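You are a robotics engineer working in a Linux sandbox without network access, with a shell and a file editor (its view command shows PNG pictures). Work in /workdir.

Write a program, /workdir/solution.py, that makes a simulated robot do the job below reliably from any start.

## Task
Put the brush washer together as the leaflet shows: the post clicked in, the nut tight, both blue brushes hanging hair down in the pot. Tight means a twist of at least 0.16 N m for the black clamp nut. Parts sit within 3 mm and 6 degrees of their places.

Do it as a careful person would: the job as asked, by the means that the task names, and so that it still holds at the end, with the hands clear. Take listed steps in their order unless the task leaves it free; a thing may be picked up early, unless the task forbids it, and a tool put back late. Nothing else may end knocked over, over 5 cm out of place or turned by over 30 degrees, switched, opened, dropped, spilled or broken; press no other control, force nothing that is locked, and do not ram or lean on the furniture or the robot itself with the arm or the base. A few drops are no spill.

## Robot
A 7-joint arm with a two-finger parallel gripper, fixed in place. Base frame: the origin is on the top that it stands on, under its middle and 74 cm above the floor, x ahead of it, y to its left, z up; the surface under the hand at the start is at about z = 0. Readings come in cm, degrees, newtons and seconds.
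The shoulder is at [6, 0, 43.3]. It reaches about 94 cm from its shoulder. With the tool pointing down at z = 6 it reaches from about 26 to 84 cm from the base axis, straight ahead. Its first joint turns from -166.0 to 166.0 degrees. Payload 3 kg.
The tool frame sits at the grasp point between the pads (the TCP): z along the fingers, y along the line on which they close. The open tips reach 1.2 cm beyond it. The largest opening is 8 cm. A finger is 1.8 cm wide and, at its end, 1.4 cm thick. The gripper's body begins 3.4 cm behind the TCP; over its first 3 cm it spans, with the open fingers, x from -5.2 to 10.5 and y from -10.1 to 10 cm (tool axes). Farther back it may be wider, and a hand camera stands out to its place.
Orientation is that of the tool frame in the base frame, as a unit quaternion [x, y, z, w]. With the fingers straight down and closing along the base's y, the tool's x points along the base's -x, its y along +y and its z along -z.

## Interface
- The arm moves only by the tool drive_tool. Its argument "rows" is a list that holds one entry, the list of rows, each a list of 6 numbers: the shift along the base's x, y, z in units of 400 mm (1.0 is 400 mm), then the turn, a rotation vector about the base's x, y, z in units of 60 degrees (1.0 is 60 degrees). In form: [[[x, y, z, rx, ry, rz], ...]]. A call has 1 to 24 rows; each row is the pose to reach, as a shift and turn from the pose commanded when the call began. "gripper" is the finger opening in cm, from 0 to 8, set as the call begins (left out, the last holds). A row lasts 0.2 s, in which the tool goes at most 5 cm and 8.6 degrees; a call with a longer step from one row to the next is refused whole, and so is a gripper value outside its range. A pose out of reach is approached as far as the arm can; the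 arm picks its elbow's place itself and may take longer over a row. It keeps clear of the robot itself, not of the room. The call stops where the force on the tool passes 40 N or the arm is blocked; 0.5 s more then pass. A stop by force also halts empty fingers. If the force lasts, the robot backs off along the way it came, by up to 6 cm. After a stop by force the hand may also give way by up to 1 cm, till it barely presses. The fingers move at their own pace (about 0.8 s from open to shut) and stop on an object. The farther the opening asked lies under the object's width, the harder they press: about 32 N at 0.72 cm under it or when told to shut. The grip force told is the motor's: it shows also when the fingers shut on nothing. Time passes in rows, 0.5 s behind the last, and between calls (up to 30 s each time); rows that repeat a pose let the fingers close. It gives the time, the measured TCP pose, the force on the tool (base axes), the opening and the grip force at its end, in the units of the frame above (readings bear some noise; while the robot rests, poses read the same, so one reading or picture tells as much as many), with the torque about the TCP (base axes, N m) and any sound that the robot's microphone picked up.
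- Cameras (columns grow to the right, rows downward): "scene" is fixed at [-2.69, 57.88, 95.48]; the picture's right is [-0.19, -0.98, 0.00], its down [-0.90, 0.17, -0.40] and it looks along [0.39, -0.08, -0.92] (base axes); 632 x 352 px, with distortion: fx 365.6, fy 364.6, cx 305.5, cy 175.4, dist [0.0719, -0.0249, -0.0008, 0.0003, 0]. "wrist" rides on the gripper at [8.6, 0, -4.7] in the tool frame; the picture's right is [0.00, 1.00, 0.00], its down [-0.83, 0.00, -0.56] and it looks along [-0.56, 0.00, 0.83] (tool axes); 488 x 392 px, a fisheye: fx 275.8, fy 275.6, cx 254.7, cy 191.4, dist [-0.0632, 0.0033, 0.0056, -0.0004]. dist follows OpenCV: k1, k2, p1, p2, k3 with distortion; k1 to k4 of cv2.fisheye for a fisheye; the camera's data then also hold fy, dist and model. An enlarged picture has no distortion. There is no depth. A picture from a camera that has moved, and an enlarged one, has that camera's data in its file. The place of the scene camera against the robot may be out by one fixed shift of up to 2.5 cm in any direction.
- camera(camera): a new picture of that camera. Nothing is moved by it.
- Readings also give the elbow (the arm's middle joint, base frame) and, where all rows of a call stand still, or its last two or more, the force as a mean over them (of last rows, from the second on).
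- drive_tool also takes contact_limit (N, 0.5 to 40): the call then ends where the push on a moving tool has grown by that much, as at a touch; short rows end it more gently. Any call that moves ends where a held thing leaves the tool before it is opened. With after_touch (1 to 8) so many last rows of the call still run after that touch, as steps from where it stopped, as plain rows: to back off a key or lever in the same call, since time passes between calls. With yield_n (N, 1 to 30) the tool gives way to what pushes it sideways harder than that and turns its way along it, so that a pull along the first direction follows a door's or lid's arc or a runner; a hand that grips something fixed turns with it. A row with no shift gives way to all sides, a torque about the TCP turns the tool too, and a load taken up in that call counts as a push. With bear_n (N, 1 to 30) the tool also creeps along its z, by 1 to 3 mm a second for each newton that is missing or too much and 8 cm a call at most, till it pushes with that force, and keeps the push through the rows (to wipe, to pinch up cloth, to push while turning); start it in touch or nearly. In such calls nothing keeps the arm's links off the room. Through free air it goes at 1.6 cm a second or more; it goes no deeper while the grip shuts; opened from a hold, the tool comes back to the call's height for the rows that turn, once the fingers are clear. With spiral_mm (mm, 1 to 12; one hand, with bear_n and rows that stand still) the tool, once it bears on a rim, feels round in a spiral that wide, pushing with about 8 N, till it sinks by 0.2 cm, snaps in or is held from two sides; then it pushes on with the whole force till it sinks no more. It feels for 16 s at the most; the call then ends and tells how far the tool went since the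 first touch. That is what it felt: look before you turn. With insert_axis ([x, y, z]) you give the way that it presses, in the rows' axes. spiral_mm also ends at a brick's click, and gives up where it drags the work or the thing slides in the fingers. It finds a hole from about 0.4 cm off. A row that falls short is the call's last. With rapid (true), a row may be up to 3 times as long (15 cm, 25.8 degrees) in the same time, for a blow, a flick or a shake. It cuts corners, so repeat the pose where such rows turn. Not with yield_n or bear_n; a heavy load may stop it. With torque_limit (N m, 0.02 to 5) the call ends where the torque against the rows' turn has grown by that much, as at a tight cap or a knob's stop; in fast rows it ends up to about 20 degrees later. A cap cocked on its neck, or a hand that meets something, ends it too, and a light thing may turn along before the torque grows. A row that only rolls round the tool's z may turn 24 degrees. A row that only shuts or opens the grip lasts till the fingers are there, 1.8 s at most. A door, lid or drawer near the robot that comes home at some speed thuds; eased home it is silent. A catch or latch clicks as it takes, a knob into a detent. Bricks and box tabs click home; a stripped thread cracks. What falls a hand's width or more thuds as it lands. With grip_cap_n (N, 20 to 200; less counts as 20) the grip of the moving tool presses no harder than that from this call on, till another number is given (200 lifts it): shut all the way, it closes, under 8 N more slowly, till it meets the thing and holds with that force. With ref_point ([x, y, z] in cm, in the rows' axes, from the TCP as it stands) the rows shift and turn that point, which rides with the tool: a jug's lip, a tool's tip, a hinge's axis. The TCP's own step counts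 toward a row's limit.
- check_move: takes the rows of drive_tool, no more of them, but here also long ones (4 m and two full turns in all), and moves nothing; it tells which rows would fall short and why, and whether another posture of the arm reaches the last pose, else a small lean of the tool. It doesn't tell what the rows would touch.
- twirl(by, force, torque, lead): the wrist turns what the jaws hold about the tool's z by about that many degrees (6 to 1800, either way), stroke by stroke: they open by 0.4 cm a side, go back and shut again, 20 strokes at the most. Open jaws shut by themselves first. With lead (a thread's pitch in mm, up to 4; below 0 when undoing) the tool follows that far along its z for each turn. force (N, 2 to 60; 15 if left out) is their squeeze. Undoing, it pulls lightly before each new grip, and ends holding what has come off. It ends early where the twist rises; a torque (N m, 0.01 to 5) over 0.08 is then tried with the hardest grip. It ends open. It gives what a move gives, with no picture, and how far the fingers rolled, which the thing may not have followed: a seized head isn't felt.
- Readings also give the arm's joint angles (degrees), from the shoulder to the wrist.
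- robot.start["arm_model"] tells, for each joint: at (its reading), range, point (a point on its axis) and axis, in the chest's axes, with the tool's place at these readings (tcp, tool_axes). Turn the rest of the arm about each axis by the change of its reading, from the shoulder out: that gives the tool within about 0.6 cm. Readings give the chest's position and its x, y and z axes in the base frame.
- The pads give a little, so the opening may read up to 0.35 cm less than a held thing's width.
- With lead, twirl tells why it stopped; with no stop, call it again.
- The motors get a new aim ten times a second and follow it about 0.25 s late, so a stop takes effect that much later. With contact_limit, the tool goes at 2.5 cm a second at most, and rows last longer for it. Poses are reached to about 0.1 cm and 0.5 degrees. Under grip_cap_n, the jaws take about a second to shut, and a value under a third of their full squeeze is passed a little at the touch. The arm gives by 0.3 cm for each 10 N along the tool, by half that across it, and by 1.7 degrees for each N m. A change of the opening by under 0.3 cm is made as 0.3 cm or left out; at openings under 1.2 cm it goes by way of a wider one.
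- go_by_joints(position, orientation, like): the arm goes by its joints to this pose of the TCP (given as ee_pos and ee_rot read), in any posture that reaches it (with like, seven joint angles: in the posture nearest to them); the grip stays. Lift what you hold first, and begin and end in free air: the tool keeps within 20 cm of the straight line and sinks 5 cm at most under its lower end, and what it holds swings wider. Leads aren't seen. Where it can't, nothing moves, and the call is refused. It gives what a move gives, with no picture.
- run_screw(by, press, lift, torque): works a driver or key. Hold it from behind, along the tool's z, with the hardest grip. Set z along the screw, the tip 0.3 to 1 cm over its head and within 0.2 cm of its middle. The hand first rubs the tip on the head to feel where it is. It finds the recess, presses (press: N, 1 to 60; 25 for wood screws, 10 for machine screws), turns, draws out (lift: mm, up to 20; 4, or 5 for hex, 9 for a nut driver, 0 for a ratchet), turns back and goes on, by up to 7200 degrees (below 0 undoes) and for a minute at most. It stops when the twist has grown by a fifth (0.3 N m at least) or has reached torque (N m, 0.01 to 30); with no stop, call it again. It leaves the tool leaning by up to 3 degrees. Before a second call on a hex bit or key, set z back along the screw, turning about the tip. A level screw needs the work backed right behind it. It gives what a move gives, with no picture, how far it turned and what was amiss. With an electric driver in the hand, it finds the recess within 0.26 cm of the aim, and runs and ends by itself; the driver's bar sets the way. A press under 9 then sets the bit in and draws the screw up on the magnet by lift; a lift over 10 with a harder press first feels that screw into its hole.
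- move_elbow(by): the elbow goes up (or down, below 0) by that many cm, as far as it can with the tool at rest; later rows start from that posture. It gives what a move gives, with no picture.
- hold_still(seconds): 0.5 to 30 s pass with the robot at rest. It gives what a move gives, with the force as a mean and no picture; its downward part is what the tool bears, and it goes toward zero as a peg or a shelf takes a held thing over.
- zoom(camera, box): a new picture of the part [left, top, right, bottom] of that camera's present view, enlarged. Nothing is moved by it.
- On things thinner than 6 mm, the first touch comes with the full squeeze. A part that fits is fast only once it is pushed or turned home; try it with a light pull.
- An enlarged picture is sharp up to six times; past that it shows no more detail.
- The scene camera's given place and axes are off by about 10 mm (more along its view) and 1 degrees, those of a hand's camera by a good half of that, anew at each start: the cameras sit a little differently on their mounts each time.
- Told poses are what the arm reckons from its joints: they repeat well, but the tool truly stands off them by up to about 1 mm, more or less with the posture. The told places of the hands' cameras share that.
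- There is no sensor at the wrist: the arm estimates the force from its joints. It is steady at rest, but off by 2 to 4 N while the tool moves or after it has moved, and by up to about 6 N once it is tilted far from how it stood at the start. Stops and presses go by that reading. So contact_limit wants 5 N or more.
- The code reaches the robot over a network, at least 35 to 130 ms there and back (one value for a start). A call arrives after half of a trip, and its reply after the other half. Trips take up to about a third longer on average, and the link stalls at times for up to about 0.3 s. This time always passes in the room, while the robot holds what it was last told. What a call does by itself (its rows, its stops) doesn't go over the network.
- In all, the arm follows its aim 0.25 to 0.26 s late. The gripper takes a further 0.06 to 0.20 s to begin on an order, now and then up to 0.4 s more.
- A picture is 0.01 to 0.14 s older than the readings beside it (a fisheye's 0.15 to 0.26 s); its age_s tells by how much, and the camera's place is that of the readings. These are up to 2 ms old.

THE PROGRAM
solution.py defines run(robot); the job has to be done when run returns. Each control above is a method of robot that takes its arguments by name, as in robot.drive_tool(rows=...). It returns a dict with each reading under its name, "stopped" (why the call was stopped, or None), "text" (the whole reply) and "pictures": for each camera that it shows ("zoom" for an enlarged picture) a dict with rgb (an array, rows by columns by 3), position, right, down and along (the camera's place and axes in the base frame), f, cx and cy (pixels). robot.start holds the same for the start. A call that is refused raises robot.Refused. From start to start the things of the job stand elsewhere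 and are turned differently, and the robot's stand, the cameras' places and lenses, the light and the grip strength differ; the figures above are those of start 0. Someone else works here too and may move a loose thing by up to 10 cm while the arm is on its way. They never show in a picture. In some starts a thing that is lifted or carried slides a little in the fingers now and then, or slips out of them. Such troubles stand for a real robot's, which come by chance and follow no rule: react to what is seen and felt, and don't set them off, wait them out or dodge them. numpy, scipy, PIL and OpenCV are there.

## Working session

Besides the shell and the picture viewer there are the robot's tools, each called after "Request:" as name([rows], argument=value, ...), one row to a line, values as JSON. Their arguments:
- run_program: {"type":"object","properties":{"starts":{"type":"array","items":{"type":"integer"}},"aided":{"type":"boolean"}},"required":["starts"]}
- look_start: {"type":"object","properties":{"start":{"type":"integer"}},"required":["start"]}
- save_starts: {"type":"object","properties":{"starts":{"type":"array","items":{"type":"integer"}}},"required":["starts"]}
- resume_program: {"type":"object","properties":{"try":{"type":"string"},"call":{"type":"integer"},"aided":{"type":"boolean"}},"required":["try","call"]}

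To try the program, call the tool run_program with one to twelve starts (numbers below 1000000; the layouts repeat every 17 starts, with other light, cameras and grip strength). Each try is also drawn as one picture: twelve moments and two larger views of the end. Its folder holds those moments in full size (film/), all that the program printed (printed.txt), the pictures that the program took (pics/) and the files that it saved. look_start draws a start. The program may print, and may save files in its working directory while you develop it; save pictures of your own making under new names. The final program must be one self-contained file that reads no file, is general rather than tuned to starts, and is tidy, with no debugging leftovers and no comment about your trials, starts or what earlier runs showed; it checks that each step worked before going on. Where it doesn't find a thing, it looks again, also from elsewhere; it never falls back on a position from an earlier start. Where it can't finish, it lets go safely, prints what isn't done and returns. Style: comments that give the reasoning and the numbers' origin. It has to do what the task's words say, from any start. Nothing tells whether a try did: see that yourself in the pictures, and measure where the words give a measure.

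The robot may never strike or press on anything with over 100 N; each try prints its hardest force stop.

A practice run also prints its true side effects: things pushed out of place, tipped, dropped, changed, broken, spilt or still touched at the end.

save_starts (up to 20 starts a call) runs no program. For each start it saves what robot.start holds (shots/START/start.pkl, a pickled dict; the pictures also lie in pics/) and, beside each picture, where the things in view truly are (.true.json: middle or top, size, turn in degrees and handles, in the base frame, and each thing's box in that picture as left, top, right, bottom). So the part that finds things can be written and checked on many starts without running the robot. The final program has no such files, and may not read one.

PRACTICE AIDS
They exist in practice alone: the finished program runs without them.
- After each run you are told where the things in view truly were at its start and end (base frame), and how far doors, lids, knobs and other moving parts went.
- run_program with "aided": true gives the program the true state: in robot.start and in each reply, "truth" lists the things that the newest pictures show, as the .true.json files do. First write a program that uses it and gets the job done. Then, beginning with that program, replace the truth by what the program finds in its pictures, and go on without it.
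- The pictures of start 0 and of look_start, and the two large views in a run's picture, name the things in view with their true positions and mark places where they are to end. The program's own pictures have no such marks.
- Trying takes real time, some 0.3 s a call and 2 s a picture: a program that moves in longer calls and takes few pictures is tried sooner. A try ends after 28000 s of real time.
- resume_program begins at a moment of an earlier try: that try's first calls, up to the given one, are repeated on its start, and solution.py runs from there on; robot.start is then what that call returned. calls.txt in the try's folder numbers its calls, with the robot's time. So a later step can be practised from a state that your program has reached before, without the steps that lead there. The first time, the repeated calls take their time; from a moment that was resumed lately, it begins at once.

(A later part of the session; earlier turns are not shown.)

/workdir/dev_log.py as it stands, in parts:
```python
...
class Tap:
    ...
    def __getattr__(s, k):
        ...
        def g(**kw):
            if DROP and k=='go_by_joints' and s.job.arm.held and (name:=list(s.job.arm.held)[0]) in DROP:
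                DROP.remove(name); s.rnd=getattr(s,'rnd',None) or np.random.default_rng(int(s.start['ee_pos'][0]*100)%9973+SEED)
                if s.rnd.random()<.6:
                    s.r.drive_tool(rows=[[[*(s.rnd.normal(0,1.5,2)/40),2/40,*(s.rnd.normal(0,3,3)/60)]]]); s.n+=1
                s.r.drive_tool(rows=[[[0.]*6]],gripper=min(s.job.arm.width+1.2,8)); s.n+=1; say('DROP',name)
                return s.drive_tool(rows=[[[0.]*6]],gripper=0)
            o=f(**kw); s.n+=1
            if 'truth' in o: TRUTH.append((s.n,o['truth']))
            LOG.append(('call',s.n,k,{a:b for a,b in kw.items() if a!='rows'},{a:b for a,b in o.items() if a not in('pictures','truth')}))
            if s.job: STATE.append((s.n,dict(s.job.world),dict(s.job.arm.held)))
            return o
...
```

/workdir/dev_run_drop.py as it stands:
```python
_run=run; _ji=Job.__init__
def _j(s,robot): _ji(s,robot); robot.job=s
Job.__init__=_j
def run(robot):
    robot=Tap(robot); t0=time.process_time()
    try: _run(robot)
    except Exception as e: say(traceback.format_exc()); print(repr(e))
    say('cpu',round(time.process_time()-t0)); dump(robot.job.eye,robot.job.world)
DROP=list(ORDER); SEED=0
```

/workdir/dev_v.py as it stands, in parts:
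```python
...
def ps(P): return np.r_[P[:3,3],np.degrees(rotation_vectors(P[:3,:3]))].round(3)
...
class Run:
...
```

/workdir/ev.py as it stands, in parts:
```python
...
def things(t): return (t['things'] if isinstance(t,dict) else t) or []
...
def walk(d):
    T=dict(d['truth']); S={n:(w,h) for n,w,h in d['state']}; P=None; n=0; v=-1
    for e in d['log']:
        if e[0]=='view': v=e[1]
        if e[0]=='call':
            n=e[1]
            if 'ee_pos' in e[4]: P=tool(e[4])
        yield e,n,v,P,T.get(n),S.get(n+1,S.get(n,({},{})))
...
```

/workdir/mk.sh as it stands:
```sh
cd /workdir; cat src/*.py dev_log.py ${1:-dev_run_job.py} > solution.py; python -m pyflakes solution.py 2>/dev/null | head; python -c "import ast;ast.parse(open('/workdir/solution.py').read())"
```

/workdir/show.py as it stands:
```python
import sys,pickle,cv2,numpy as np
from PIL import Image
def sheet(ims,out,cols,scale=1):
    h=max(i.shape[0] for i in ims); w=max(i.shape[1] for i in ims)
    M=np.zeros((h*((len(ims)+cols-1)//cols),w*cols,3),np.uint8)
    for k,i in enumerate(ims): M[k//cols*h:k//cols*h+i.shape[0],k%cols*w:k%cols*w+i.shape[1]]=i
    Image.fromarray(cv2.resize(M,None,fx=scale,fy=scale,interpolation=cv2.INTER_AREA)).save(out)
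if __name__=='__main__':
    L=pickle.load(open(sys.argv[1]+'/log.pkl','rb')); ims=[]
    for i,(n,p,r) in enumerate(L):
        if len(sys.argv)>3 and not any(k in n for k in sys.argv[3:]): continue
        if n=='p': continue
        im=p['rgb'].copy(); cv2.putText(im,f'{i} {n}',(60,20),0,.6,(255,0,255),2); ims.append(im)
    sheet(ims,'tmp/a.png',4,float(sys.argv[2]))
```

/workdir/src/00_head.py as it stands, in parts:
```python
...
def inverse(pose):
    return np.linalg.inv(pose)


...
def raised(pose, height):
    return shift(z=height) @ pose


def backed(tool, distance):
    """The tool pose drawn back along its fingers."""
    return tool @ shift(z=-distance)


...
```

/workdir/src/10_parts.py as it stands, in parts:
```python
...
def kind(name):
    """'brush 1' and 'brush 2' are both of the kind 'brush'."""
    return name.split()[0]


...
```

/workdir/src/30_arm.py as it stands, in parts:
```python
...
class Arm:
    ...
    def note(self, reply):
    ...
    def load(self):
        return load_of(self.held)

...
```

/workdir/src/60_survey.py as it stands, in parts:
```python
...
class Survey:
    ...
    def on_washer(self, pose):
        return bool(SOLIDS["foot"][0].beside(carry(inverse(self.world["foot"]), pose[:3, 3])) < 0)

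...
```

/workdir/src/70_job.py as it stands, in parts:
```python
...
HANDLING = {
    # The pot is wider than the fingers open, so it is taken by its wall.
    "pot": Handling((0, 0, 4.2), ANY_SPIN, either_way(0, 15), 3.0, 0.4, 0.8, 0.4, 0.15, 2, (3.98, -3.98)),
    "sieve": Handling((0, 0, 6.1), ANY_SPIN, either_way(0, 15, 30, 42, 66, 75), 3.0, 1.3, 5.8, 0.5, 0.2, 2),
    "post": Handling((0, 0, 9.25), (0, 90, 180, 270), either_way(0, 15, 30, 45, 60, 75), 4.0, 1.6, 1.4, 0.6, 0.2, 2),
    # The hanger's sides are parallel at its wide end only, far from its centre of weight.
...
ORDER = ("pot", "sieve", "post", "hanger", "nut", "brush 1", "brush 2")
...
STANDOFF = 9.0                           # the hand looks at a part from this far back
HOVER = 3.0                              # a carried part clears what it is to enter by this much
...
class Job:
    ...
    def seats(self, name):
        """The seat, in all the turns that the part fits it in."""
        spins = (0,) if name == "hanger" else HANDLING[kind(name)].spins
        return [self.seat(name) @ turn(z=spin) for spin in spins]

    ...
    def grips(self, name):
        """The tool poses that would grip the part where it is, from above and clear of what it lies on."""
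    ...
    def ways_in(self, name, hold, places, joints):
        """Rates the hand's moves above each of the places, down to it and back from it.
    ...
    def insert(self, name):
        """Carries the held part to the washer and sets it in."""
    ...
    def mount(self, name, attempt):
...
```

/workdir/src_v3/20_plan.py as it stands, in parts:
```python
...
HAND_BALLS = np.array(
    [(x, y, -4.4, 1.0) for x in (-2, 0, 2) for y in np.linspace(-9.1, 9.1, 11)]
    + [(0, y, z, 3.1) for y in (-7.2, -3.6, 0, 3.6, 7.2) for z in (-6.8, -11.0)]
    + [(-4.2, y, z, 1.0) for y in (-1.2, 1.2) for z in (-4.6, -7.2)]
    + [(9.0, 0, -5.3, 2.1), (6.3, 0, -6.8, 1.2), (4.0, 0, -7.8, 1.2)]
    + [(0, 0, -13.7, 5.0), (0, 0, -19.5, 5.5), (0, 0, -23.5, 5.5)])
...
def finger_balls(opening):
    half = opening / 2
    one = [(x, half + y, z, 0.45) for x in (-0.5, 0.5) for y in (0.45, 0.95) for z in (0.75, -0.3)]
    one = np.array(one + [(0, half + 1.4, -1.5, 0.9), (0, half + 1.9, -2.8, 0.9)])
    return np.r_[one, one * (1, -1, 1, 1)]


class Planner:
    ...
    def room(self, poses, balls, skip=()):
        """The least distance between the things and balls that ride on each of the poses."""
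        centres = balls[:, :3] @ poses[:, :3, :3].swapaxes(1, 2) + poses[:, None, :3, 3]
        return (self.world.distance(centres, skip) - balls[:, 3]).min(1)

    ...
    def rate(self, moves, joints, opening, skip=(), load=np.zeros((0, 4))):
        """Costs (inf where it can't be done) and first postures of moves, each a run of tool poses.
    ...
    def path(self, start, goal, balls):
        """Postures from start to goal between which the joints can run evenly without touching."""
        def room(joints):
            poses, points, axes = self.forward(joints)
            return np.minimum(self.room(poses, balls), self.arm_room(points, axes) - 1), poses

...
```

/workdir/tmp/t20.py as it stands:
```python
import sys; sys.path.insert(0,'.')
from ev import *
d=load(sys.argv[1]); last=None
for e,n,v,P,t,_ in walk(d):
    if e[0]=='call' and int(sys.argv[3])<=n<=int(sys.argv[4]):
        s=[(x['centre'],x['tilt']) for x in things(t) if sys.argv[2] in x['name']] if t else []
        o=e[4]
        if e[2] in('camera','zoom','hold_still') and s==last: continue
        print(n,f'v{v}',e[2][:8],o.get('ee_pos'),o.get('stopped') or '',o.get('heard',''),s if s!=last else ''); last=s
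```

Request:
run_program(starts=[101,104,110,111], aided=true)

```text
start 101: the program ran to its end; ended at 120 s after 69 calls; force stops 0; side effects: none; picture: runs/020_start101/film.png
truly, at the start (base frame, cm): brush washer foot middle [55.5, 22.2, 0.9], turned 97.0 degrees; steel rinsing pot middle [54.1, 41.5, 3.0], turned 26.0 degrees; rinsing sieve middle [87.6, 23.1, 3.5], turned 155.0 degrees; red brush hanger middle [30.4, 37.8, 0.5], turned -37.0 degrees; blue wash brush middle [70.9, 35.1, 1.6], turned 90.0 degrees; blue wash brush middle [70.9, 39.9, 1.6], turned 90.0 degrees; square washer post middle [39.3, 19.9, 7.3], turned -35.0 degrees; black clamp nut middle [30.1, 13.9, 0.7], turned -50.0 degrees; small peg block middle [39.3, 19.9, 1.0], turned -35.0 degrees; double brush rest middle [71.5, 37.5, 0.8], turned 0.0 degrees
truly, at the end (base frame, cm): brush washer foot middle [55.5, 22.2, 0.9], turned 97.0 degrees; steel rinsing pot middle [54.1, 41.5, 3.0], turned 26.0 degrees; rinsing sieve middle [87.6, 23.1, 3.5], turned 155.0 degrees; red brush hanger middle [30.4, 37.8, 0.5], turned -37.0 degrees; blue wash brush middle [70.9, 35.1, 1.6], turned 90.0 degrees; blue wash brush middle [70.9, 39.9, 1.6], turned 90.0 degrees; square washer post middle [39.3, 19.9, 7.3], turned -35.0 degrees; black clamp nut middle [30.1, 13.9, 0.7], turned -50.0 degrees
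AttributeError("'function' object has no attribute 'random'")

start 104: the program ran to its end; ended at 108 s after 66 calls; force stops 0; side effects: none; picture: runs/020_start104/film.png
truly, at the start (base frame, cm): brush washer foot middle [19.4, 47.7, 0.9], turned 38.0 degrees; steel rinsing pot middle [38.8, 45.3, 3.0], turned 27.0 degrees; rinsing sieve middle [44.6, 73.1, 3.5], turned 58.0 degrees; red brush hanger middle [-11.5, 36.5, 0.5], turned 20.0 degrees; blue wash brush middle [18.7, 65.6, 1.6], turned 115.0 degrees; blue wash brush middle [16.7, 70.0, 1.6], turned 115.0 degrees; square washer post middle [10.3, 36.0, 7.3], turned 16.0 degrees; black clamp nut middle [12.2, 54.1, 0.7], turned -77.0 degrees; leaflet middle [-15.6, 57.9, 13.3], turned 43.0 degrees; small peg block middle [10.3, 36.0, 1.0], turned 16.0 degrees; double brush rest middle [18.2, 68.1, 0.8], turned 25.0 degrees
truly, at the end (base frame, cm): brush washer foot middle [19.4, 47.7, 0.9], turned 38.0 degrees; steel rinsing pot middle [38.8, 45.3, 3.0], turned 27.0 degrees; rinsing sieve middle [44.6, 73.1, 3.5], turned 58.0 degrees; red brush hanger middle [-11.5, 36.5, 0.5], turned 20.0 degrees; blue wash brush middle [18.7, 65.6, 1.6], turned 115.0 degrees; blue wash brush middle [16.7, 70.0, 1.6], turned 115.0 degrees; square washer post middle [10.3, 36.0, 7.3], turned 16.0 degrees; black clamp nut middle [12.2, 54.1, 0.7], turned -77.0 degrees
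AttributeError("'function' object has no attribute 'random'")

start 110: the program ran to its end; ended at 252 s after 131 calls; force stops 0; side effects: none; picture: runs/020_start110/film.png
truly, at the start (base frame, cm): brush washer foot middle [29.3, 51.1, 0.9], turned -166.0 degrees; steel rinsing pot middle [6.4, 46.6, 3.0], turned -93.0 degrees; rinsing sieve middle [55.6, 35.0, 3.5], turned 65.0 degrees; red brush hanger middle [35.4, 73.3, 0.5], turned -106.0 degrees; blue wash brush middle [29.4, 30.0, 1.6], turned 21.0 degrees; blue wash brush middle [33.9, 31.7, 1.6], turned 21.0 degrees; square washer post middle [17.6, 66.8, 7.3], turned -83.0 degrees; black clamp nut middle [13.8, 56.4, 0.7], turned -100.0 degrees; small peg block middle [17.6, 66.8, 1.0], turned -83.0 degrees
truly, at the end (base frame, cm): brush washer foot middle [29.3, 51.1, 0.9], turned -166.0 degrees; steel rinsing pot middle [12.6, 44.2, 3.0], turned -93.0 degrees; rinsing sieve middle [55.6, 35.0, 3.5], turned 65.0 degrees; red brush hanger middle [35.4, 73.3, 0.5], turned -106.0 degrees; blue wash brush middle [29.4, 30.0, 1.6], turned 21.0 degrees; blue wash brush middle [33.9, 31.7, 1.6], turned 21.0 degrees; square washer post middle [17.6, 66.8, 7.3], turned -83.0 degrees; black clamp nut middle [13.8, 56.4, 0.7], turned -100.0 degrees
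Setback: the pot has moved.
AttributeError("'function' object has no attribute 'random'")

start 111: the program ran to its end; ended at 113 s after 69 calls; force stops 0; side effects: none; picture: runs/020_start111/film.png
truly, at the start (base frame, cm): brush washer foot middle [49.2, 24.0, 0.9], turned -7.0 degrees; steel rinsing pot middle [64.1, 4.8, 3.0], turned -165.0 degrees; rinsing sieve middle [81.9, 7.0, 3.5], turned -5.0 degrees; red brush hanger middle [18.8, 24.4, 0.5], turned -32.0 degrees; blue wash brush middle [66.5, 36.1, 1.6], turned 69.0 degrees; blue wash brush middle [68.2, 40.6, 1.6], turned 69.0 degrees; square washer post middle [32.9, 19.4, 7.3], turned -21.0 degrees; black clamp nut middle [34.5, 11.2, 0.7], turned -174.0 degrees; leaflet middle [22.4, 46.8, 13.3], turned -1.0 degrees; small peg block middle [32.9, 19.4, 1.0], turned -21.0 degrees
truly, at the end (base frame, cm): brush washer foot middle [49.2, 24.0, 0.9], turned -7.0 degrees; steel rinsing pot middle [64.2, 4.7, 3.0], turned -165.0 degrees; rinsing sieve middle [81.9, 7.0, 3.5], turned -5.0 degrees; red brush hanger middle [18.8, 24.4, 0.5], turned -32.0 degrees; blue wash brush middle [66.5, 36.1, 1.6], turned 69.0 degrees; blue wash brush middle [68.2, 40.6, 1.6], turned 69.0 degrees; square washer post middle [32.9, 19.4, 7.3], turned -21.0 degrees; black clamp nut middle [34.5, 11.2, 0.7], turned -174.0 degrees
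AttributeError("'function' object has no attribute 'random'")
```

```bash
cd /workdir; sed -i "s/s.rnd=getattr(s,'rnd',None) or/s.rnd=s.__dict__.get('rnd') or/" dev_log.py; sh mk.sh dev_run_drop.py
```

```text
(no output)
```

Request:
run_program(starts=[101,104,110,111], aided=true)

```text
start 101: the program ran to its end; ended at 1146 s after 646 calls; force stops 0; side effects: none; picture: runs/021_start101/film.png
truly, at the start (base frame, cm): brush washer foot middle [55.5, 22.2, 0.9], turned 97.0 degrees; steel rinsing pot middle [54.1, 41.5, 3.0], turned 26.0 degrees; rinsing sieve middle [87.6, 23.1, 3.5], turned 155.0 degrees; red brush hanger middle [30.4, 37.8, 0.5], turned -37.0 degrees; blue wash brush middle [70.9, 35.1, 1.6], turned 90.0 degrees; blue wash brush middle [70.9, 39.9, 1.6], turned 90.0 degrees; square washer post middle [39.3, 19.9, 7.3], turned -35.0 degrees; black clamp nut middle [30.1, 13.9, 0.7], turned -50.0 degrees; small peg block middle [39.3, 19.9, 1.0], turned -35.0 degrees; double brush rest middle [71.5, 37.5, 0.8], turned 0.0 degrees
truly, at the end (base frame, cm): brush washer foot middle [55.5, 22.2, 0.9], turned 97.0 degrees; steel rinsing pot middle [55.2, 24.6, 4.0], turned 4.0 degrees; rinsing sieve middle [55.2, 24.7, 4.9], turned -170.0 degrees; red brush hanger middle [30.4, 37.8, 0.5], turned -37.0 degrees; blue wash brush middle [70.9, 35.1, 1.6], turned 90.0 degrees; blue wash brush middle [70.9, 39.9, 1.6], turned 90.0 degrees; square washer post middle [45.6, 11.9, 0.8], turned -77.0 degrees; black clamp nut middle [30.1, 13.9, 0.7], turned -50.0 degrees
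Setback: the pot slipped out of the fingers.
Setback: the sieve slipped out of the fingers.
Setback: the sieve slipped out of the fingers.
Setback: the sieve slipped out of the fingers.
Setback: the sieve slipped out of the fingers.
Setback: the post slipped out of the fingers.
Setback: the post can't be gripped where it is.
Setback: the post can't be gripped where it is.
Setback: the post can't be gripped where it is.
Setback: the post can't be gripped where it is.
Setback: the post can't be gripped where it is.
Setback: the post can't be gripped where it is.
Setback: the post can't be gripped where it is.
Setback: the post can't be gripped where it is.
Setback: the post can't be gripped where it is.
Not done: post, hanger, nut, brush 1, brush 2 not mounted.

start 104: the program ran to its end; ended at 1551 s after 1000 calls; force stops 0; side effects: none; picture: runs/021_start104/film.png
truly, at the start (base frame, cm): brush washer foot middle [19.4, 47.7, 0.9], turned 38.0 degrees; steel rinsing pot middle [38.8, 45.3, 3.0], turned 27.0 degrees; rinsing sieve middle [44.6, 73.1, 3.5], turned 58.0 degrees; red brush hanger middle [-11.5, 36.5, 0.5], turned 20.0 degrees; blue wash brush middle [18.7, 65.6, 1.6], turned 115.0 degrees; blue wash brush middle [16.7, 70.0, 1.6], turned 115.0 degrees; square washer post middle [10.3, 36.0, 7.3], turned 16.0 degrees; black clamp nut middle [12.2, 54.1, 0.7], turned -77.0 degrees; leaflet middle [-15.6, 57.9, 13.3], turned 43.0 degrees; small peg block middle [10.3, 36.0, 1.0], turned 16.0 degrees; double brush rest middle [18.2, 68.1, 0.8], turned 25.0 degrees
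truly, at the end (base frame, cm): brush washer foot middle [19.4, 47.7, 0.9], turned 38.0 degrees; steel rinsing pot middle [21.3, 49.2, 4.0], turned 34.0 degrees; rinsing sieve middle [21.4, 49.2, 4.9], turned -115.0 degrees; red brush hanger middle [18.2, 46.8, 12.3], turned 37.0 degrees; blue wash brush middle [16.6, 54.1, 0.7], turned 121.0 degrees; blue wash brush middle [20.0, 50.8, 12.8], turned -158.0 degrees; square washer post middle [15.0, 44.4, 7.1], turned 38.0 degrees; black clamp nut middle [15.0, 44.4, 13.5], turned -120.0 degrees
Setback: the pot slipped out of the fingers.
Setback: the sieve slipped out of the fingers.
Setback: the sieve can't be gripped where it is.
Setback: the post slipped out of the fingers.
Setback: the hanger slipped out of the fingers.
Setback: the nut slipped out of the fingers.
Setback: the brush 1 slipped out of the fingers.
Setback: the brush 2 slipped out of the fingers.
Setback: the brush 2 can't be gripped where it is.
Setback: the brush 2 can't be gripped where it is.
Setback: the brush 2 can't be gripped where it is.
Setback: the brush 2 can't be gripped where it is.
Setback: the brush 2 can't be gripped where it is.
Setback: the brush 2 can't be gripped where it is.
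Setback: the brush 2 can't be gripped where it is.
Setback: the brush 2 can't be gripped where it is.
Setback: the brush 2 can't be gripped where it is.
Not done: brush 2 not mounted.

start 110: the program ran to its end; ended at 1577 s after 998 calls; force stops 0; side effects: none; picture: runs/021_start110/film.png
truly, at the start (base frame, cm): brush washer foot middle [29.3, 51.1, 0.9], turned -166.0 degrees; steel rinsing pot middle [6.4, 46.6, 3.0], turned -93.0 degrees; rinsing sieve middle [55.6, 35.0, 3.5], turned 65.0 degrees; red brush hanger middle [35.4, 73.3, 0.5], turned -106.0 degrees; blue wash brush middle [29.4, 30.0, 1.6], turned 21.0 degrees; blue wash brush middle [33.9, 31.7, 1.6], turned 21.0 degrees; square washer post middle [17.6, 66.8, 7.3], turned -83.0 degrees; black clamp nut middle [13.8, 56.4, 0.7], turned -100.0 degrees; small peg block middle [17.6, 66.8, 1.0], turned -83.0 degrees
truly, at the end (base frame, cm): brush washer foot middle [29.3, 51.1, 0.9], turned -166.0 degrees; steel rinsing pot middle [26.8, 50.5, 4.0], turned -139.0 degrees; rinsing sieve middle [26.9, 50.5, 4.9], turned 87.0 degrees; red brush hanger middle [30.7, 51.6, 12.3], turned -167.0 degrees; blue wash brush middle [26.3, 52.7, 12.8], turned 13.0 degrees; square washer post middle [34.6, 52.5, 7.1], turned -76.0 degrees; black clamp nut middle [34.6, 52.5, 13.5], turned 160.0 degrees
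Setback: the pot slipped out of the fingers.
Setback: the sieve slipped out of the fingers.
Setback: the post has slid out of its grip.
Setback: the hanger slipped out of the fingers.
Setback: the nut slipped out of the fingers.
Setback: the brush 1 slipped out of the fingers.
Setback: the brush 2 was not found.
Setback: the brush 2 was not found.
Setback: the brush 2 was not found.
Setback: the brush 2 was not found.
Setback: the brush 2 was not found.
Setback: the brush 2 was not found.
Setback: the brush 2 was not found.
Setback: the brush 2 was not found.
Setback: the brush 2 was not found.
Setback: the brush 2 was not found.
Not done: brush 2 not mounted.

start 111: the program ran to its end; ended at 1273 s after 838 calls; force stops 0; side effects: none; picture: runs/021_start111/film.png
truly, at the start (base frame, cm): brush washer foot middle [49.2, 24.0, 0.9], turned -7.0 degrees; steel rinsing pot middle [64.1, 4.8, 3.0], turned -165.0 degrees; rinsing sieve middle [81.9, 7.0, 3.5], turned -5.0 degrees; red brush hanger middle [18.8, 24.4, 0.5], turned -32.0 degrees; blue wash brush middle [66.5, 36.1, 1.6], turned 69.0 degrees; blue wash brush middle [68.2, 40.6, 1.6], turned 69.0 degrees; square washer post middle [32.9, 19.4, 7.3], turned -21.0 degrees; black clamp nut middle [34.5, 11.2, 0.7], turned -174.0 degrees; leaflet middle [22.4, 46.8, 13.3], turned -1.0 degrees; small peg block middle [32.9, 19.4, 1.0], turned -21.0 degrees
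truly, at the end (base frame, cm): brush washer foot middle [49.2, 24.0, 0.9], turned -7.0 degrees; steel rinsing pot middle [51.7, 23.6, 4.0], turned -142.0 degrees; rinsing sieve middle [51.7, 23.6, 4.9], turned 25.0 degrees; red brush hanger middle [47.8, 24.1, 12.3], turned -7.0 degrees; blue wash brush middle [52.0, 25.5, 12.8], turned 142.0 degrees; blue wash brush middle [85.9, 49.4, 0.7], turned 117.0 degrees; square washer post middle [43.8, 24.6, 7.1], turned -7.0 degrees; black clamp nut middle [43.8, 24.6, 13.5], turned 11.0 degrees
Setback: the pot slipped out of the fingers.
Setback: the sieve slipped out of the fingers.
Setback: the post slipped out of the fingers.
Setback: the hanger slipped out of the fingers.
Setback: the nut slipped out of the fingers.
Setback: the brush 1 slipped out of the fingers.
Setback: the brush 2 slipped out of the fingers.
Setback: the brush 2 can't be gripped where it is.
Setback: the brush 2 can't be gripped where it is.
Setback: the brush 2 can't be gripped where it is.
Setback: the brush 2 can't be gripped where it is.
Setback: the brush 2 can't be gripped where it is.
Setback: the brush 2 can't be gripped where it is.
Setback: the brush 2 can't be gripped where it is.
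Setback: the brush 2 can't be gripped where it is.
Setback: the brush 2 can't be gripped where it is.
Not done: brush 2 not mounted.
```

```bash
cd /workdir; python ev.py 021_start101 DROP examine setback plan sight near width hold| cut -c1-170 | sed -n 8,62p; python ev.py 021_start104 DROP examine setback plan | cut -c1-170 | sed -n 5,52p
```

```text
58 v16 setback the pot slipped out of the fingers 
84 v25 examine pot 0.6 [0.05 -0.11 0.02 -0.16 -0.04 -0.08] 
84 v25 plan pot [2.5] [[1.99 -3.45 4.2 0.04 0.01 -0.01]] 
89 v27 sight pot 0.64 [-0.04 -0.01 0.01 -0.03 0.03 -0.02] 
94 v29 near pot 0.61 0.6 [0.01 0.0 0.02 -0.1 0.04 -0.03] 
96 v29 width pot 0.44 [-0.74  0.2   3.03]  H(0.01 -0.06 0.01) t0
103 v33 hold pot 0.5 0.45 0.44 [-0.01 0.01 0.01 -0.18 0.08 -0.23]  H(-0.01 0.02 -0.03) t1
108 v35 hold pot 0.5 0.44 0.44 [-0.0 0.01 0.01 -0.25 0.0 -0.12]  H(0.06 -0.07 -0.05) t0
113 v38 hold pot 0.5 0.5 0.44 [-0.0 0.01 0.02 -0.25 -0.12 -0.12]  H(-0.00 0.02 0.03) t1
130 v44 examine pot 0.68 [0.01 0.04 0.02 0.11 -0.07 0.1] 
130 v44 plan sieve [4.9] [[0.0 0.0 6.1 0.0 150.0 0.0]] 
136 v46 sight sieve 0.78 [0.79 0.05 -0.0 -0.01 -0.01 -0.01] 
141 v48 near sieve 0.79 0.79 [-0.02 0.0 0.03 -0.02 0.02 -0.01] 
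143 v48 width sieve 1.36 [-0.34  0.98  1.43]  H(0.09 -0.04 0.05) t0
150 v52 hold sieve 0.73 0.74 1.36 [-0.01 0.0 0.0 -0.0 0.02 0.0]  H(0.11 -0.02 0.10) t0
150 v52 DROP sieve  H(0.11 -0.02 0.10) t0
153 v52 setback the sieve slipped out of the fingers 
180 v61 examine sieve 0.61 [0.39 0.03 -0.07 -0.05 0.01 -0.07] 
180 v61 plan sieve [4.2] [[0.0 0.0 6.1 -39.0 145.55 10.45]] 
186 v63 sight sieve 0.72 [-0.08 0.01 0.11 0.02 -0.06 -0.01] 
191 v65 near sieve 0.71 0.69 [-0.01 0.02 0.0 0.01 0.01 -0.01] 
193 v65 width sieve 1.38 [-1.01 -0.17  1.02]  H(0.14 0.04 0.02) t0
200 v69 hold sieve 0.71 0.71 1.36 [-0.01 0.01 0.01 -0.04 0.05 0.02]  H(0.05 0.02 0.01) t0
203 v69 setback the sieve slipped out of the fingers 
231 v78 examine sieve 0.56 [0.4 0.12 -0.02 0.05 -0.04 -0.01] 
231 v78 plan sieve [1.0] [[-0.0 0.0 6.1 0.01 0.02 0.04]] 
236 v80 sight sieve 0.79 [-0.01 -0.01 0.08 -0.11 -0.1 -0.09] 
241 v82 near sieve 0.78 0.77 [0.0 0.0 -0.01 -0.04 -0.04 -0.06] 
243 v82 width sieve 1.38 [-0.21  0.82  1.78]  H(-0.03 -0.01 0.08) t0
250 v86 hold sieve 0.8 0.78 1.38 [-0.0 0.0 -0.0 0.06 -0.05 0.0]  H(0.07 0.01 0.11) t0
252 v86 setback the sieve slipped out of the fingers 
280 v95 examine sieve 0.59 [0.47 0.02 -0.06 -0.03 0.08 -0.03] 
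280 v95 plan sieve [1.4] [[0.0 0.0 6.1 0.01 0.02 0.0]] 
285 v97 sight sieve 0.78 [0.01 0.02 0.09 -0.1 -0.11 0.04] 
290 v99 near sieve 0.79 0.77 [-0.0 0.01 0.02 -0.05 -0.07 0.04] 
292 v99 width sieve 1.38 [-0.38  0.61  2.08]  H(0.07 0.02 0.04) t0
299 v103 hold sieve 0.76 0.79 1.38 [-0.0 0.01 -0.0 0.08 -0.06 0.0]  H(0.03 -0.02 0.02) t0
301 v103 setback the sieve slipped out of the fingers 
329 v112 examine sieve 0.57 [0.48 0.23 -0.05 0.04 -0.02 -0.03] 
329 v112 plan sieve [1.1] [[0.0 0.0 6.1 0.01 0.02 -0.02]] 
334 v114 sight sieve 0.77 [0.02 0.01 0.1 -0.11 -0.09 -0.06] 
339 v116 near sieve 0.78 0.77 [-0.0 0.0 -0.02 -0.02 -0.01 -0.04] 
341 v116 width sieve 1.36 [0.66 0.81 2.68]  H(-0.03 -0.01 0.08) t0
348 v120 hold sieve 0.76 0.78 1.36 [-0.0 0.0 -0.01 0.03 0.01 0.0]  H(-0.02 -0.01 0.13) t0
354 v122 hold sieve 0.76 0.75 1.36 [0.0 -0.0 -0.0 -0.02 0.02 -0.0]  H(0.01 0.02 0.11) t0
359 v125 hold sieve 0.76 0.72 1.36 [0.01 0.0 -0.01 -0.01 0.01 0.0]  H(-0.09 0.01 0.11) t0
379 v132 examine sieve 0.68 [0.06 -0.0 0.01 -0.06 -0.07 -0.01] 
379 v132 plan post [4.8] [[-0.0 0.0 9.25 0.0 150.0 0.0]] 
384 v134 sight post 0.83 [0.1 -0.02 0.05 0.04 -0.0 -0.37] 
388 v135 near post 0.84 0.8 [-0.04 0.01 0.05 0.02 -0.02 0.08] 
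390 v135 width post 1.6 [0.29 1.56 0.63]  H(-0.01 0.06 0.04) t0
397 v139 hold post 0.63 0.74 1.6 [-0.01 -0.0 -0.01 0.04 -0.1 -0.03]  H(0.03 0.09 0.08) t0
397 v139 DROP post  H(0.03 0.09 0.08) t0
400 v139 setback the post slipped out of the fingers 
428 v148 examine post 0.62 [-6.88 -6.34 -1.21 84.17 37.71 37.7] 
82 v25 examine pot 0.73 [-0.03 0.01 0.0 0.03 -0.09 0.16] 
82 v25 plan pot [2.3] [[-1.99 3.45 4.2 0.04 0.01 -0.01]] 
130 v45 examine pot 0.75 [-0.06 0.03 0.02 0.05 0.16 1.69] 
130 v45 plan sieve [4.3] [[0.0 0.0 6.1 -76.37 132.27 20.46]] 
150 v53 DROP sieve  H(0.11 -0.08 0.06) t0
152 v53 setback the sieve slipped out of the fingers 
177 v61 examine sieve 0.36 [-2.99 0.99 5.92 -0.0 158.54 -80.72] 
191 v67 examine sieve 0.24 [3.5 3.94 3.73 -0.0 89.73 -45.72] 
191 v67 plan sieve [] [] 
191 v67 plan sieve [] [] 
191 v67 plan sieve [] [] 
191 v67 setback the sieve can't be gripped where it is 
216 v75 examine sieve 0.71 [0.18 0.25 -0.07 0.02 -0.06 -0.01] 
216 v75 plan sieve [4.3] [[0.0 0.0 6.1 -139.3 -80.43 -37.33]] 
267 v95 examine sieve 0.74 [0.06 0.0 -0.01 -0.03 -0.1 -0.01] 
267 v95 plan post [4.8] [[-0.0 -0.0 9.25 -0.0 -150.0 -0.0]] 
287 v103 DROP post  H(-0.11 0.00 -0.03) t0
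289 v103 setback the post slipped out of the fingers 
312 v111 examine post 0.72 [0.01 0.02 0.08 0.01 -0.01 -1.38] 
312 v111 plan post [5.2] [[0.0 0.0 9.25 0.0 -0.0 -0.01]] 
366 v131 examine post 0.79 [-0.04 0.02 0.04 -0.04 0.0 -0.37] 
366 v131 plan hanger [1.1] [[7.95 0.0 1.49 -0.0 -170.0 0.0]] 
386 v139 DROP hanger  H(-0.11 0.01 -0.08) t0
389 v139 setback the hanger slipped out of the fingers 
414 v147 examine hanger 0.89 [-0.04 0.06 0.08 0.03 -0.08 -0.1] 
414 v147 plan hanger [1.7] [[7.95 0.0 1.26 0.04 0.0 0.0]] 
469 v170 examine hanger 0.89 [-0.05 -0.01 0.09 -0.05 -0.26 0.13] 
469 v170 plan nut [3.1] [[0.0 0.0 1.55 83.33 144.33 -10.97]] 
491 v178 DROP nut  H(0.01 0.07 -0.08) t0
494 v178 setback the nut slipped out of the fingers 
519 v186 examine nut 0.66 [-0.01 0.06 0.07 0.05 0.01 -0.01] 
519 v186 plan nut [2.0] [[0.0 0.0 1.55 0.04 0.0 0.01]] 
572 v206 examine nut 0.68 [0.01 -0.01 0.08 -0.01 0.03 -0.01] 
585 v212 examine hanger 0.88 [-0.03 0.03 0.09 -0.06 -0.0 -0.42] 
585 v212 plan brush 1 [5.7] [[0.0 0.42 1.6 87.26 87.26 -55.59]] 
602 v217 DROP brush 1  H(-0.05 0.00 -0.15) t90
605 v217 setback the brush 1 slipped out of the fingers 
629 v225 examine brush 1 0.89 [-0.03 0.04 -0.14 -0.03 0.23 0.0] 
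629 v225 plan brush 1 [7.3] [[-0.0 0.3 1.6 80.18 80.18 -61.52]] 
683 v243 examine brush 1 0.8 [-0.11 0.08 0.06 -0.01 -0.11 0.05] 
683 v243 plan brush 2 [10.4] [[0.0 0.46 1.6 48.64 -63.39 63.39]] 
704 v251 DROP brush 2  H(0.78 -0.13 -0.61) t90
707 v251 setback the brush 2 slipped out of the fingers 
737 v260 examine brush 2 0.86 [0.32 -0.79 -0.16 0.13 -0.38 8.97] 
737 v260 plan brush 2 [] [] 
737 v260 plan brush 2 [] [] 
737 v260 setback the brush 2 can't be gripped where it is 
770 v270 examine brush 2 0.86 [0.4 -0.82 -0.46 -0.09 -0.37 4.42] 
```

View /workdir/runs/021_start110/film.png

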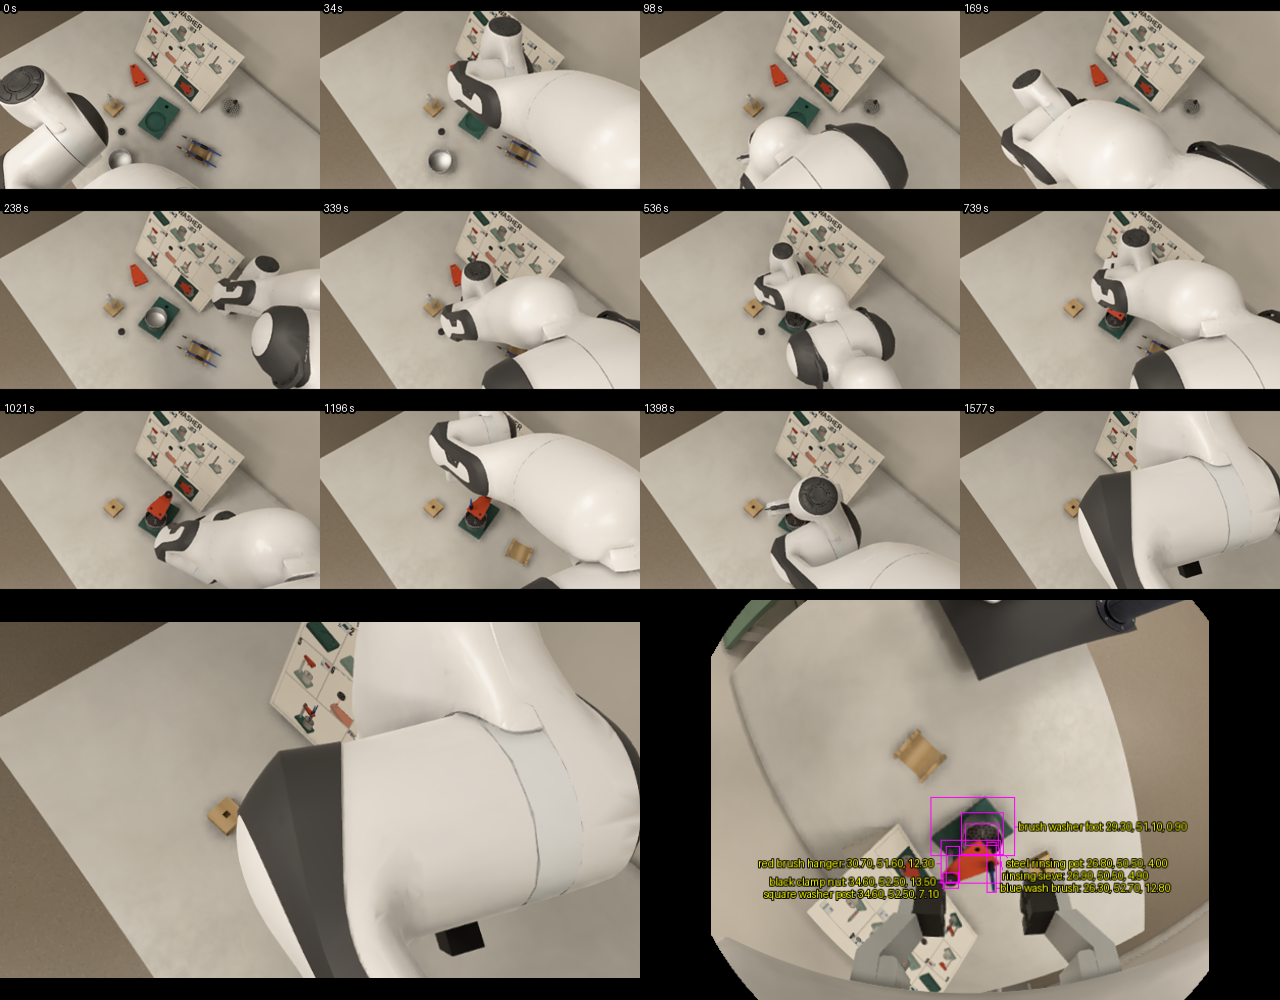

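```bash
cd /workdir; python - <<'E'
import sys; sys.path.insert(0,'.')
from ev import *
d=load('021_start101')
for e,n,v,P,t,_ in walk(d):
    if e[0]=='call' and (199<=n<=205 or 246<=n<=254 or 299<=n<=303 or 348<=n<=352) and e[2] not in('camera','zoom'):
        o=e[4]; print(n,e[2][:6],o['clock'],o['ee_pos'],o['width'],o['gripper_force'],o.get('stopped'),o.get('heard',''),e[3].get('position') and np.round(e[3]['position'],1),[(x['centre'],x['tilt']) for x in things(t) if 'sieve' in x['name']] if t else '')
E
python tmp/t20.py 021_start101 sieve 140 345 | grep "\[(" | cut -c1-140; python tmp/t20.py 021_start110 'wash brush' 560 700 | grep "\[(" | cut -c1-160
```

```text
201 go_by_ 314.2 [85.25, 24.15, 27.76] 1.36 33.7 None  [85.3 24.1 27.8] [([85.3, 24.2, 25.3], 0)]
202 go_by_ 316.4 [71.76, 25.1, 19.66] 1.36 32.8 None  [71.8 25.1 19.7] [([71.8, 24.5, 17.2], 16)]
203 go_by_ 317.7 [70.23, 25.05, 19.06] 0.0 26.2 the held thing left the tool; the commanded pose is now the measured one thud [55.4 24.7 16.2] [([71.1, 21.2, 3.5], 0)]
204 drive_ 319.0 [70.34, 25.09, 19.08] 3.0 0.0 None  None [([71.1, 21.2, 3.5], 0)]
205 go_by_ 321.0 [48.55, 34.93, 39.59] 3.0 0.1 None  [48.5 34.9 39.6] [([71.1, 21.2, 3.5], 0)]
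247 drive_ 385.6 [71.07, 21.13, 14.8] 1.38 33.3 None  None [([71.1, 21.1, 12.3], 0)]
248 hold_s 386.8 [71.09, 21.14, 14.78] 1.38 33.0 None  None [([71.1, 21.1, 12.3], 0)]
251 go_by_ 388.2 [73.45, 22.11, 21.81] 0.86 0.0 None  [73.4 22.  21.8] [([73.9, 22.2, 7.9], 2)]
252 go_by_ 388.9 [73.46, 22.09, 21.83] 0.0 25.6 the held thing left the tool; the commanded pose is now the measured one thud [55.4 24.7 16.2] [([76.0, 18.4, 3.5], 0)]
253 drive_ 390.1 [73.46, 22.09, 21.82] 3.0 0.0 None  None [([76.0, 18.4, 3.5], 0)]
254 go_by_ 392.1 [50.87, 32.98, 40.74] 3.0 0.0 None  [50.9 32.9 40.7] [([76.0, 18.4, 3.5], 0)]
300 go_by_ 460.0 [78.31, 19.0, 22.18] 1.38 33.0 None  [78.4 19.  22.2] [([78.5, 19.1, 19.7], 6)]
301 go_by_ 461.5 [71.17, 22.74, 19.84] 0.0 25.9 the held thing left the tool; the commanded pose is now the measured one thud [55.5 24.6 16.2] [([75.9, 21.8, 3.6], 2)]
302 drive_ 462.7 [71.35, 22.48, 19.86] 3.0 0.0 None  None [([75.9, 21.7, 3.5], 0)]
303 go_by_ 464.9 [50.13, 32.85, 39.61] 3.0 0.0 None  [50.1 32.8 39.6] [([75.9, 21.7, 3.5], 0)]
349 go_by_ 532.0 [78.3, 22.54, 22.38] 1.36 32.7 None  [78.3 22.5 22.3] [([78.5, 22.7, 19.8], 6)]
350 go_by_ 533.5 [67.88, 25.03, 18.9] 1.36 32.9 None  [67.9 25.  18.9] [([67.9, 25.1, 16.4], 3)]
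351 go_by_ 535.0 [55.45, 24.69, 16.24] 1.36 32.6 None  [55.5 24.7 16.2] [([55.4, 24.7, 13.7], 0)]
352 hold_s 536.1 [55.43, 24.69, 16.23] 1.36 32.8 None  None [([55.4, 24.7, 13.7], 0)]
140 v46 camera None   [([87.6, 23.1, 3.5], 0)]
147 v50 drive_to [87.5, 23.1, 14.78]   [([87.6, 23.1, 12.3], 0)]
153 v52 drive_to [86.43, 23.03, 16.82]   [([85.3, 24.2, 3.5], 0)]
193 v65 drive_to [85.28, 24.17, 6.02]   [([85.4, 24.2, 3.5], 0)]
197 v67 drive_to [85.24, 24.21, 14.78]   [([85.3, 24.3, 12.3], 0)]
198 v67 hold_sti [85.25, 24.19, 14.78]   [([85.3, 24.2, 12.2], 0)]
201 v69 go_by_jo [85.25, 24.15, 27.76]   [([85.3, 24.2, 25.3], 0)]
202 v69 go_by_jo [71.76, 25.1, 19.66]   [([71.8, 24.5, 17.2], 16)]
203 v69 go_by_jo [70.23, 25.05, 19.06] the held thing left the tool; the commanded pose is now the measured one thud [([71.1, 21.2, 3.5], 0)
247 v84 drive_to [71.07, 21.13, 14.8]   [([71.1, 21.1, 12.3], 0)]
251 v86 go_by_jo [73.45, 22.11, 21.81]   [([73.9, 22.2, 7.9], 2)]
252 v86 go_by_jo [73.46, 22.09, 21.83] the held thing left the tool; the commanded pose is now the measured one thud [([76.0, 18.4, 3.5], 0)
292 v99 drive_to [75.99, 18.33, 6.05]   [([76.0, 18.3, 3.5], 0)]
296 v101 drive_to [75.95, 18.36, 14.88]   [([75.9, 18.4, 12.3], 0)]
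297 v101 hold_sti [75.97, 18.37, 14.87]   [([76.0, 18.4, 12.3], 0)]
300 v103 go_by_jo [78.31, 19.0, 22.18]   [([78.5, 19.1, 19.7], 6)]
301 v103 go_by_jo [71.17, 22.74, 19.84] the held thing left the tool; the commanded pose is now the measured one thud [([75.9, 21.8, 3.6], 2
302 v103 drive_to [71.35, 22.48, 19.86]   [([75.9, 21.7, 3.5], 0)]
345 v118 drive_to [75.89, 21.64, 14.79]   [([75.8, 21.7, 12.3], 0)]
560 v203 zoom None   [([29.4, 30.0, 1.6], 90), ([33.9, 31.7, 1.6], 90)]
572 v208 drive_to [30.13, 28.39, 1.85]   [([29.5, 30.0, 1.6], 90), ([33.9, 31.7, 1.6], 90)]
576 v210 drive_to [30.08, 28.32, 13.31]   [([29.4, 29.9, 13.0], 90), ([33.9, 31.7, 1.6], 90)]
582 v212 drive_to [27.47, 30.3, 15.36]   [([11.0, 4.5, 0.7], 90), ([33.9, 31.7, 1.6], 90)]
635 v230 drive_to [34.57, 30.11, 13.23]   [([11.0, 4.5, 0.7], 90), ([34.0, 31.7, 13.1], 90)]
636 v230 hold_sti [34.57, 30.1, 13.24]   [([11.0, 4.5, 0.7], 90), ([33.9, 31.7, 13.1], 90)]
638 v231 zoom None   [([11.0, 4.5, 0.7], 90), ([34.0, 31.7, 13.1], 90)]
639 v232 go_by_jo [41.75, 38.38, 20.13]   [([11.0, 4.5, 0.7], 90), ([40.7, 39.3, 19.3], 63)]
640 v232 go_by_jo [51.87, 47.91, 41.22]   [([11.0, 4.5, 0.7], 90), ([51.7, 48.3, 39.7], 20)]
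641 v232 go_by_jo [20.09, 58.3, 24.34]   [([11.0, 4.5, 0.7], 90), ([20.2, 58.6, 22.8], 6)]
642 v232 go_by_jo [20.43, 56.22, 18.91]   [([11.0, 4.5, 0.7], 90), ([20.5, 56.4, 17.4], 0)]
643 v232 hold_sti [20.45, 56.19, 18.9]   [([11.0, 4.5, 0.7], 90), ([20.5, 56.3, 17.4], 0)]
647 v235 go_by_jo [20.49, 56.26, 24.89]   [([11.0, 4.5, 0.7], 90), ([20.6, 56.4, 23.3], 0)]
648 v235 go_by_jo [26.36, 52.66, 25.89]   [([11.0, 4.5, 0.7], 90), ([26.5, 52.8, 24.4], 0)]
649 v235 hold_sti [26.35, 52.66, 25.88]   [([11.0, 4.5, 0.7], 90), ([26.5, 52.8, 24.3], 0)]
652 v237 drive_to [26.21, 52.49, 24.06]   [([11.0, 4.5, 0.7], 90), ([26.3, 52.7, 22.5], 0)]
656 v239 drive_to [26.21, 52.52, 23.16]   [([11.0, 4.5, 0.7], 90), ([26.3, 52.7, 21.6], 0)]
657 v239 drive_to [26.22, 52.5, 19.59]   [([11.0, 4.5, 0.7], 90), ([26.3, 52.7, 18.0], 0)]
658 v239 drive_to [26.21, 52.54, 16.02]   [([11.0, 4.5, 0.7], 90), ([26.3, 52.7, 14.5], 0)]
659 v239 drive_to [26.24, 52.57, 14.37] stopped in row 15: the force on the tool changed by as much as was asked; the commanded pose now lies on the row's line,
```

```bash
cd /workdir; cat > tmp/t31.py <<'E'
import sys,time; sys.path.insert(0,'.')
from dev_v import *
def say(*a): print(*a)
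import dev_v; dev_v.say=say
class Rob:
    Refused=Exception
    def __init__(s,k): s.start=pickle.load(open(f'shots/{k}/start.pkl','rb'))
def job_at(run,n,k=16):
    R=Run(run); J=Job(Rob(k)); w,h=[(w,h) for m,w,h in R.state if m==n][0]
    J.world.update(w); J.world.table=R.table; J.eye.mount[:]=R.mount
    o=[e[4] for e in R.log if e[0]=='call' and e[1]<=n and 'ee_pos' in e[4]][-1]; J.arm.note(o)
    w0=[w for m,w,h in R.state if 'unknown' not in w and 'sieve' in w][0]
    J.survey.ground=[np.r_[p[:2,3],R.table] for k_,p in w0.items() if k_ not in('robot','leaflet','wall','rest')]
    for p in ORDER:
        if p in w and J.survey.on_washer(w[p]): J.mounted[p]=inverse(w['foot'])@w[p]
    return J,R
if __name__=='__main__':
    J,R=job_at(sys.argv[1],int(sys.argv[2])); name=sys.argv[3]; J.mounted.pop(name,None)
    print({k:ps(v)[:3].round(1).tolist() for k,v in J.world.items()}); P=J.world[name]; print(P.round(2)); how=HANDLING[kind(name)]
    T=J.grips(name); pl=J.planner
    for t in T:
        mv=np.array([backed(t,STANDOFF),t,raised(t,how.entry+HOVER)])
        c,po=pl.rate([mv],J.arm.joints,how.opening,(name,'block','rest'))
        pose=J.world.pop(name); c2=J.ways_in(name,inverse(t)@pose,J.world['foot']@J.seats(name),po[0])[0]; J.world[name]=pose
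        print(t[:3,2].round(2),t[:3,0].round(2),'hand',pl.room(mv,HAND_BALLS).round(1),'fing',pl.room(mv,finger_balls(how.opening),(name,'block','rest','table')).round(1),c.round(1),round(c2,1))
E
python tmp/t31.py 021_start101 429 post;  python tmp/t31.py 021_start104 738 'brush 2'; python ev.py 021_start111 examine setback | tail -18 | head -3
```

```text
{'robot': [0.0, 0.0, 0.0], 'foot': [55.7, 22.2, -0.1], 'leaflet': [22.9, 48.3, -0.1], 'wall': [22.1, 73.3, -0.1], 'rest': [71.8, 37.6, -0.1], 'pot': [55.3, 24.7, 0.9], 'sieve': [55.3, 24.7, 1.3], 'hanger': [27.1, 40.2, -0.1], 'block': [39.4, 19.8, -0.1], 'brush 1': [71.4, 35.1, 1.5], 'brush 2': [71.4, 40.0, 1.5], 'nut': [30.1, 13.9, -0.1], 'post': [40.6, 10.6, 0.7]}
[[-0.23  0.    0.97 40.59]
 [ 0.97  0.    0.23 10.56]
 [ 0.    1.   -0.    0.67]
 [ 0.    0.    0.    1.  ]]
[-0.25 -0.06 -0.97] [-0.94 -0.22  0.26] hand [5.  0.1 1.9] fing [5.2 1.2 3.4] [inf] 3.3
[-0.49 -0.11 -0.87] [-0.84 -0.2   0.5 ] hand [ 2.8 -1.4  0.8] fing [3.9 1.1 3.5] [inf] 1.4
[-0.69 -0.16 -0.71] [-0.69 -0.16  0.71] hand [ 1.5 -2.6 -0.3] fing [2.6 0.7 3.7] [inf] 1.1
[-0.69 -0.16 -0.71] [ 0.69  0.16 -0.71] hand [ 1.5 -3.1 -0.5] fing [2.6 0.7 3.7] [inf] 0.7
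[-0.49 -0.11 -0.87] [ 0.84  0.2  -0.5 ] hand [ 2.8 -2.2  0.8] fing [3.9 1.1 3.5] [inf] 1.1
[-0.25 -0.06 -0.97] [ 0.94  0.22 -0.26] hand [5.  0.1 1.9] fing [5.2 1.2 3.4] [inf] 1.2
{'robot': [0.0, 0.0, 0.0], 'foot': [19.4, 47.7, -0.0], 'leaflet': [-9.6, 51.4, -0.0], 'wall': [-30.1, 73.4, -0.0], 'rest': [18.3, 68.1, -0.0], 'pot': [21.3, 49.2, 1.0], 'sieve': [21.4, 49.3, 1.4], 'post': [15.0, 44.3, 1.8], 'hanger': [15.0, 44.3, 11.9], 'nut': [15.1, 44.4, 12.9], 'brush 1': [20.1, 50.8, 12.9], 'block': [10.4, 36.0, -0.0], 'brush 2': [16.6, 54.1, 0.8]}
[[-0.5   0.08  0.86 16.65]
 [ 0.85 -0.13  0.51 54.09]
 [ 0.16  0.99 -0.    0.79]
 [ 0.    0.    0.    1.  ]]
[-0.32 -0.3  -0.9 ] [-0.8  -0.42  0.42] hand [ 2.5 -1.9 -0.8] fing [ 2.5 -1.4  0.4] [inf] 1.7
[-0.17 -0.22 -0.96] [-0.84 -0.47  0.26] hand [ 0.3 -2.  -0.8] fing [ 1.  -1.5  0.3] [inf] 1.8
[ 0.05 -0.09 -0.99] [-0.86 -0.51  0.  ] hand [-2.5 -2.9 -1.7] fing [ 0.5 -1.6 -0. ] [inf] 3.5
[ 0.27  0.04 -0.96] [-0.82 -0.52 -0.25] hand [-0.4 -3.1 -1.3] fing [ 0.9 -1.6 -0. ] [inf] inf
[-0.44 -0.1  -0.89] [-0.74 -0.52  0.42] hand [ 0.1 -3.5 -0.9] fing [ 1.2 -2.   0.2] [inf] 1.6
[-0.3  -0.   -0.95] [-0.81 -0.53  0.26] hand [-0.1 -3.4 -1.3] fing [ 0.8 -2.2 -0.2] [inf] 1.8
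[-0.08  0.13 -0.99] [-0.86 -0.51  0.  ] hand [-2.4 -4.3 -3.1] fing [-1.2 -2.3 -0.7] [inf] 3.5
[ 0.14  0.26 -0.95] [-0.85 -0.46 -0.25] hand [-1.1 -3.4 -2.1] fing [-1.4 -2.2 -0.7] [inf] inf
[-0.17 -0.22 -0.96] [ 0.84  0.47 -0.26] hand [ 0.3 -2.  -0.8] fing [ 1.  -1.5  0.3] [inf] 1.4
[-0.07 -0.16 -0.98] [ 0.86  0.49 -0.14] hand [-1.  -2.8 -1.3] fing [ 0.3 -1.6  0.1] [inf] 1.5
[ 0.05 -0.09 -0.99] [ 0.86  0.51 -0.  ] hand [-2.5 -2.9 -1.7] fing [ 0.5 -1.6 -0. ] [inf] 1.7
[ 0.27  0.04 -0.96] [0.82 0.52 0.25] hand [-0.4 -3.1 -1.3] fing [ 0.9 -1.6 -0. ] [inf] 5.5
[-0.3  -0.   -0.95] [ 0.81  0.53 -0.26] hand [-0.5 -3.4 -1.3] fing [ 0.8 -2.2 -0.2] [inf] 1.4
[-0.2   0.06 -0.98] [ 0.84  0.52 -0.14] hand [-1.  -3.3 -2.1] fing [-0.5 -2.3 -0.5] [inf] 1.5
[-0.08  0.13 -0.99] [ 0.86  0.51 -0.  ] hand [-2.4 -4.3 -3.1] fing [-1.2 -2.3 -0.7] [inf] 1.7
[ 0.14  0.26 -0.95] [0.85 0.46 0.25] hand [-1.1 -3.4 -2.1] fing [-1.4 -2.2 -0.7] [inf] 5.5
700 v239 examine brush 2 0.89 [-0.01 -0.13 0.11 2.23 0.09 -0.01] 
700 v239 setback the brush 2 can't be gripped where it is 
717 v244 examine brush 2 0.75 [0.05 -0.02 -0.39 0.01 -0.41 -0.0] 
```

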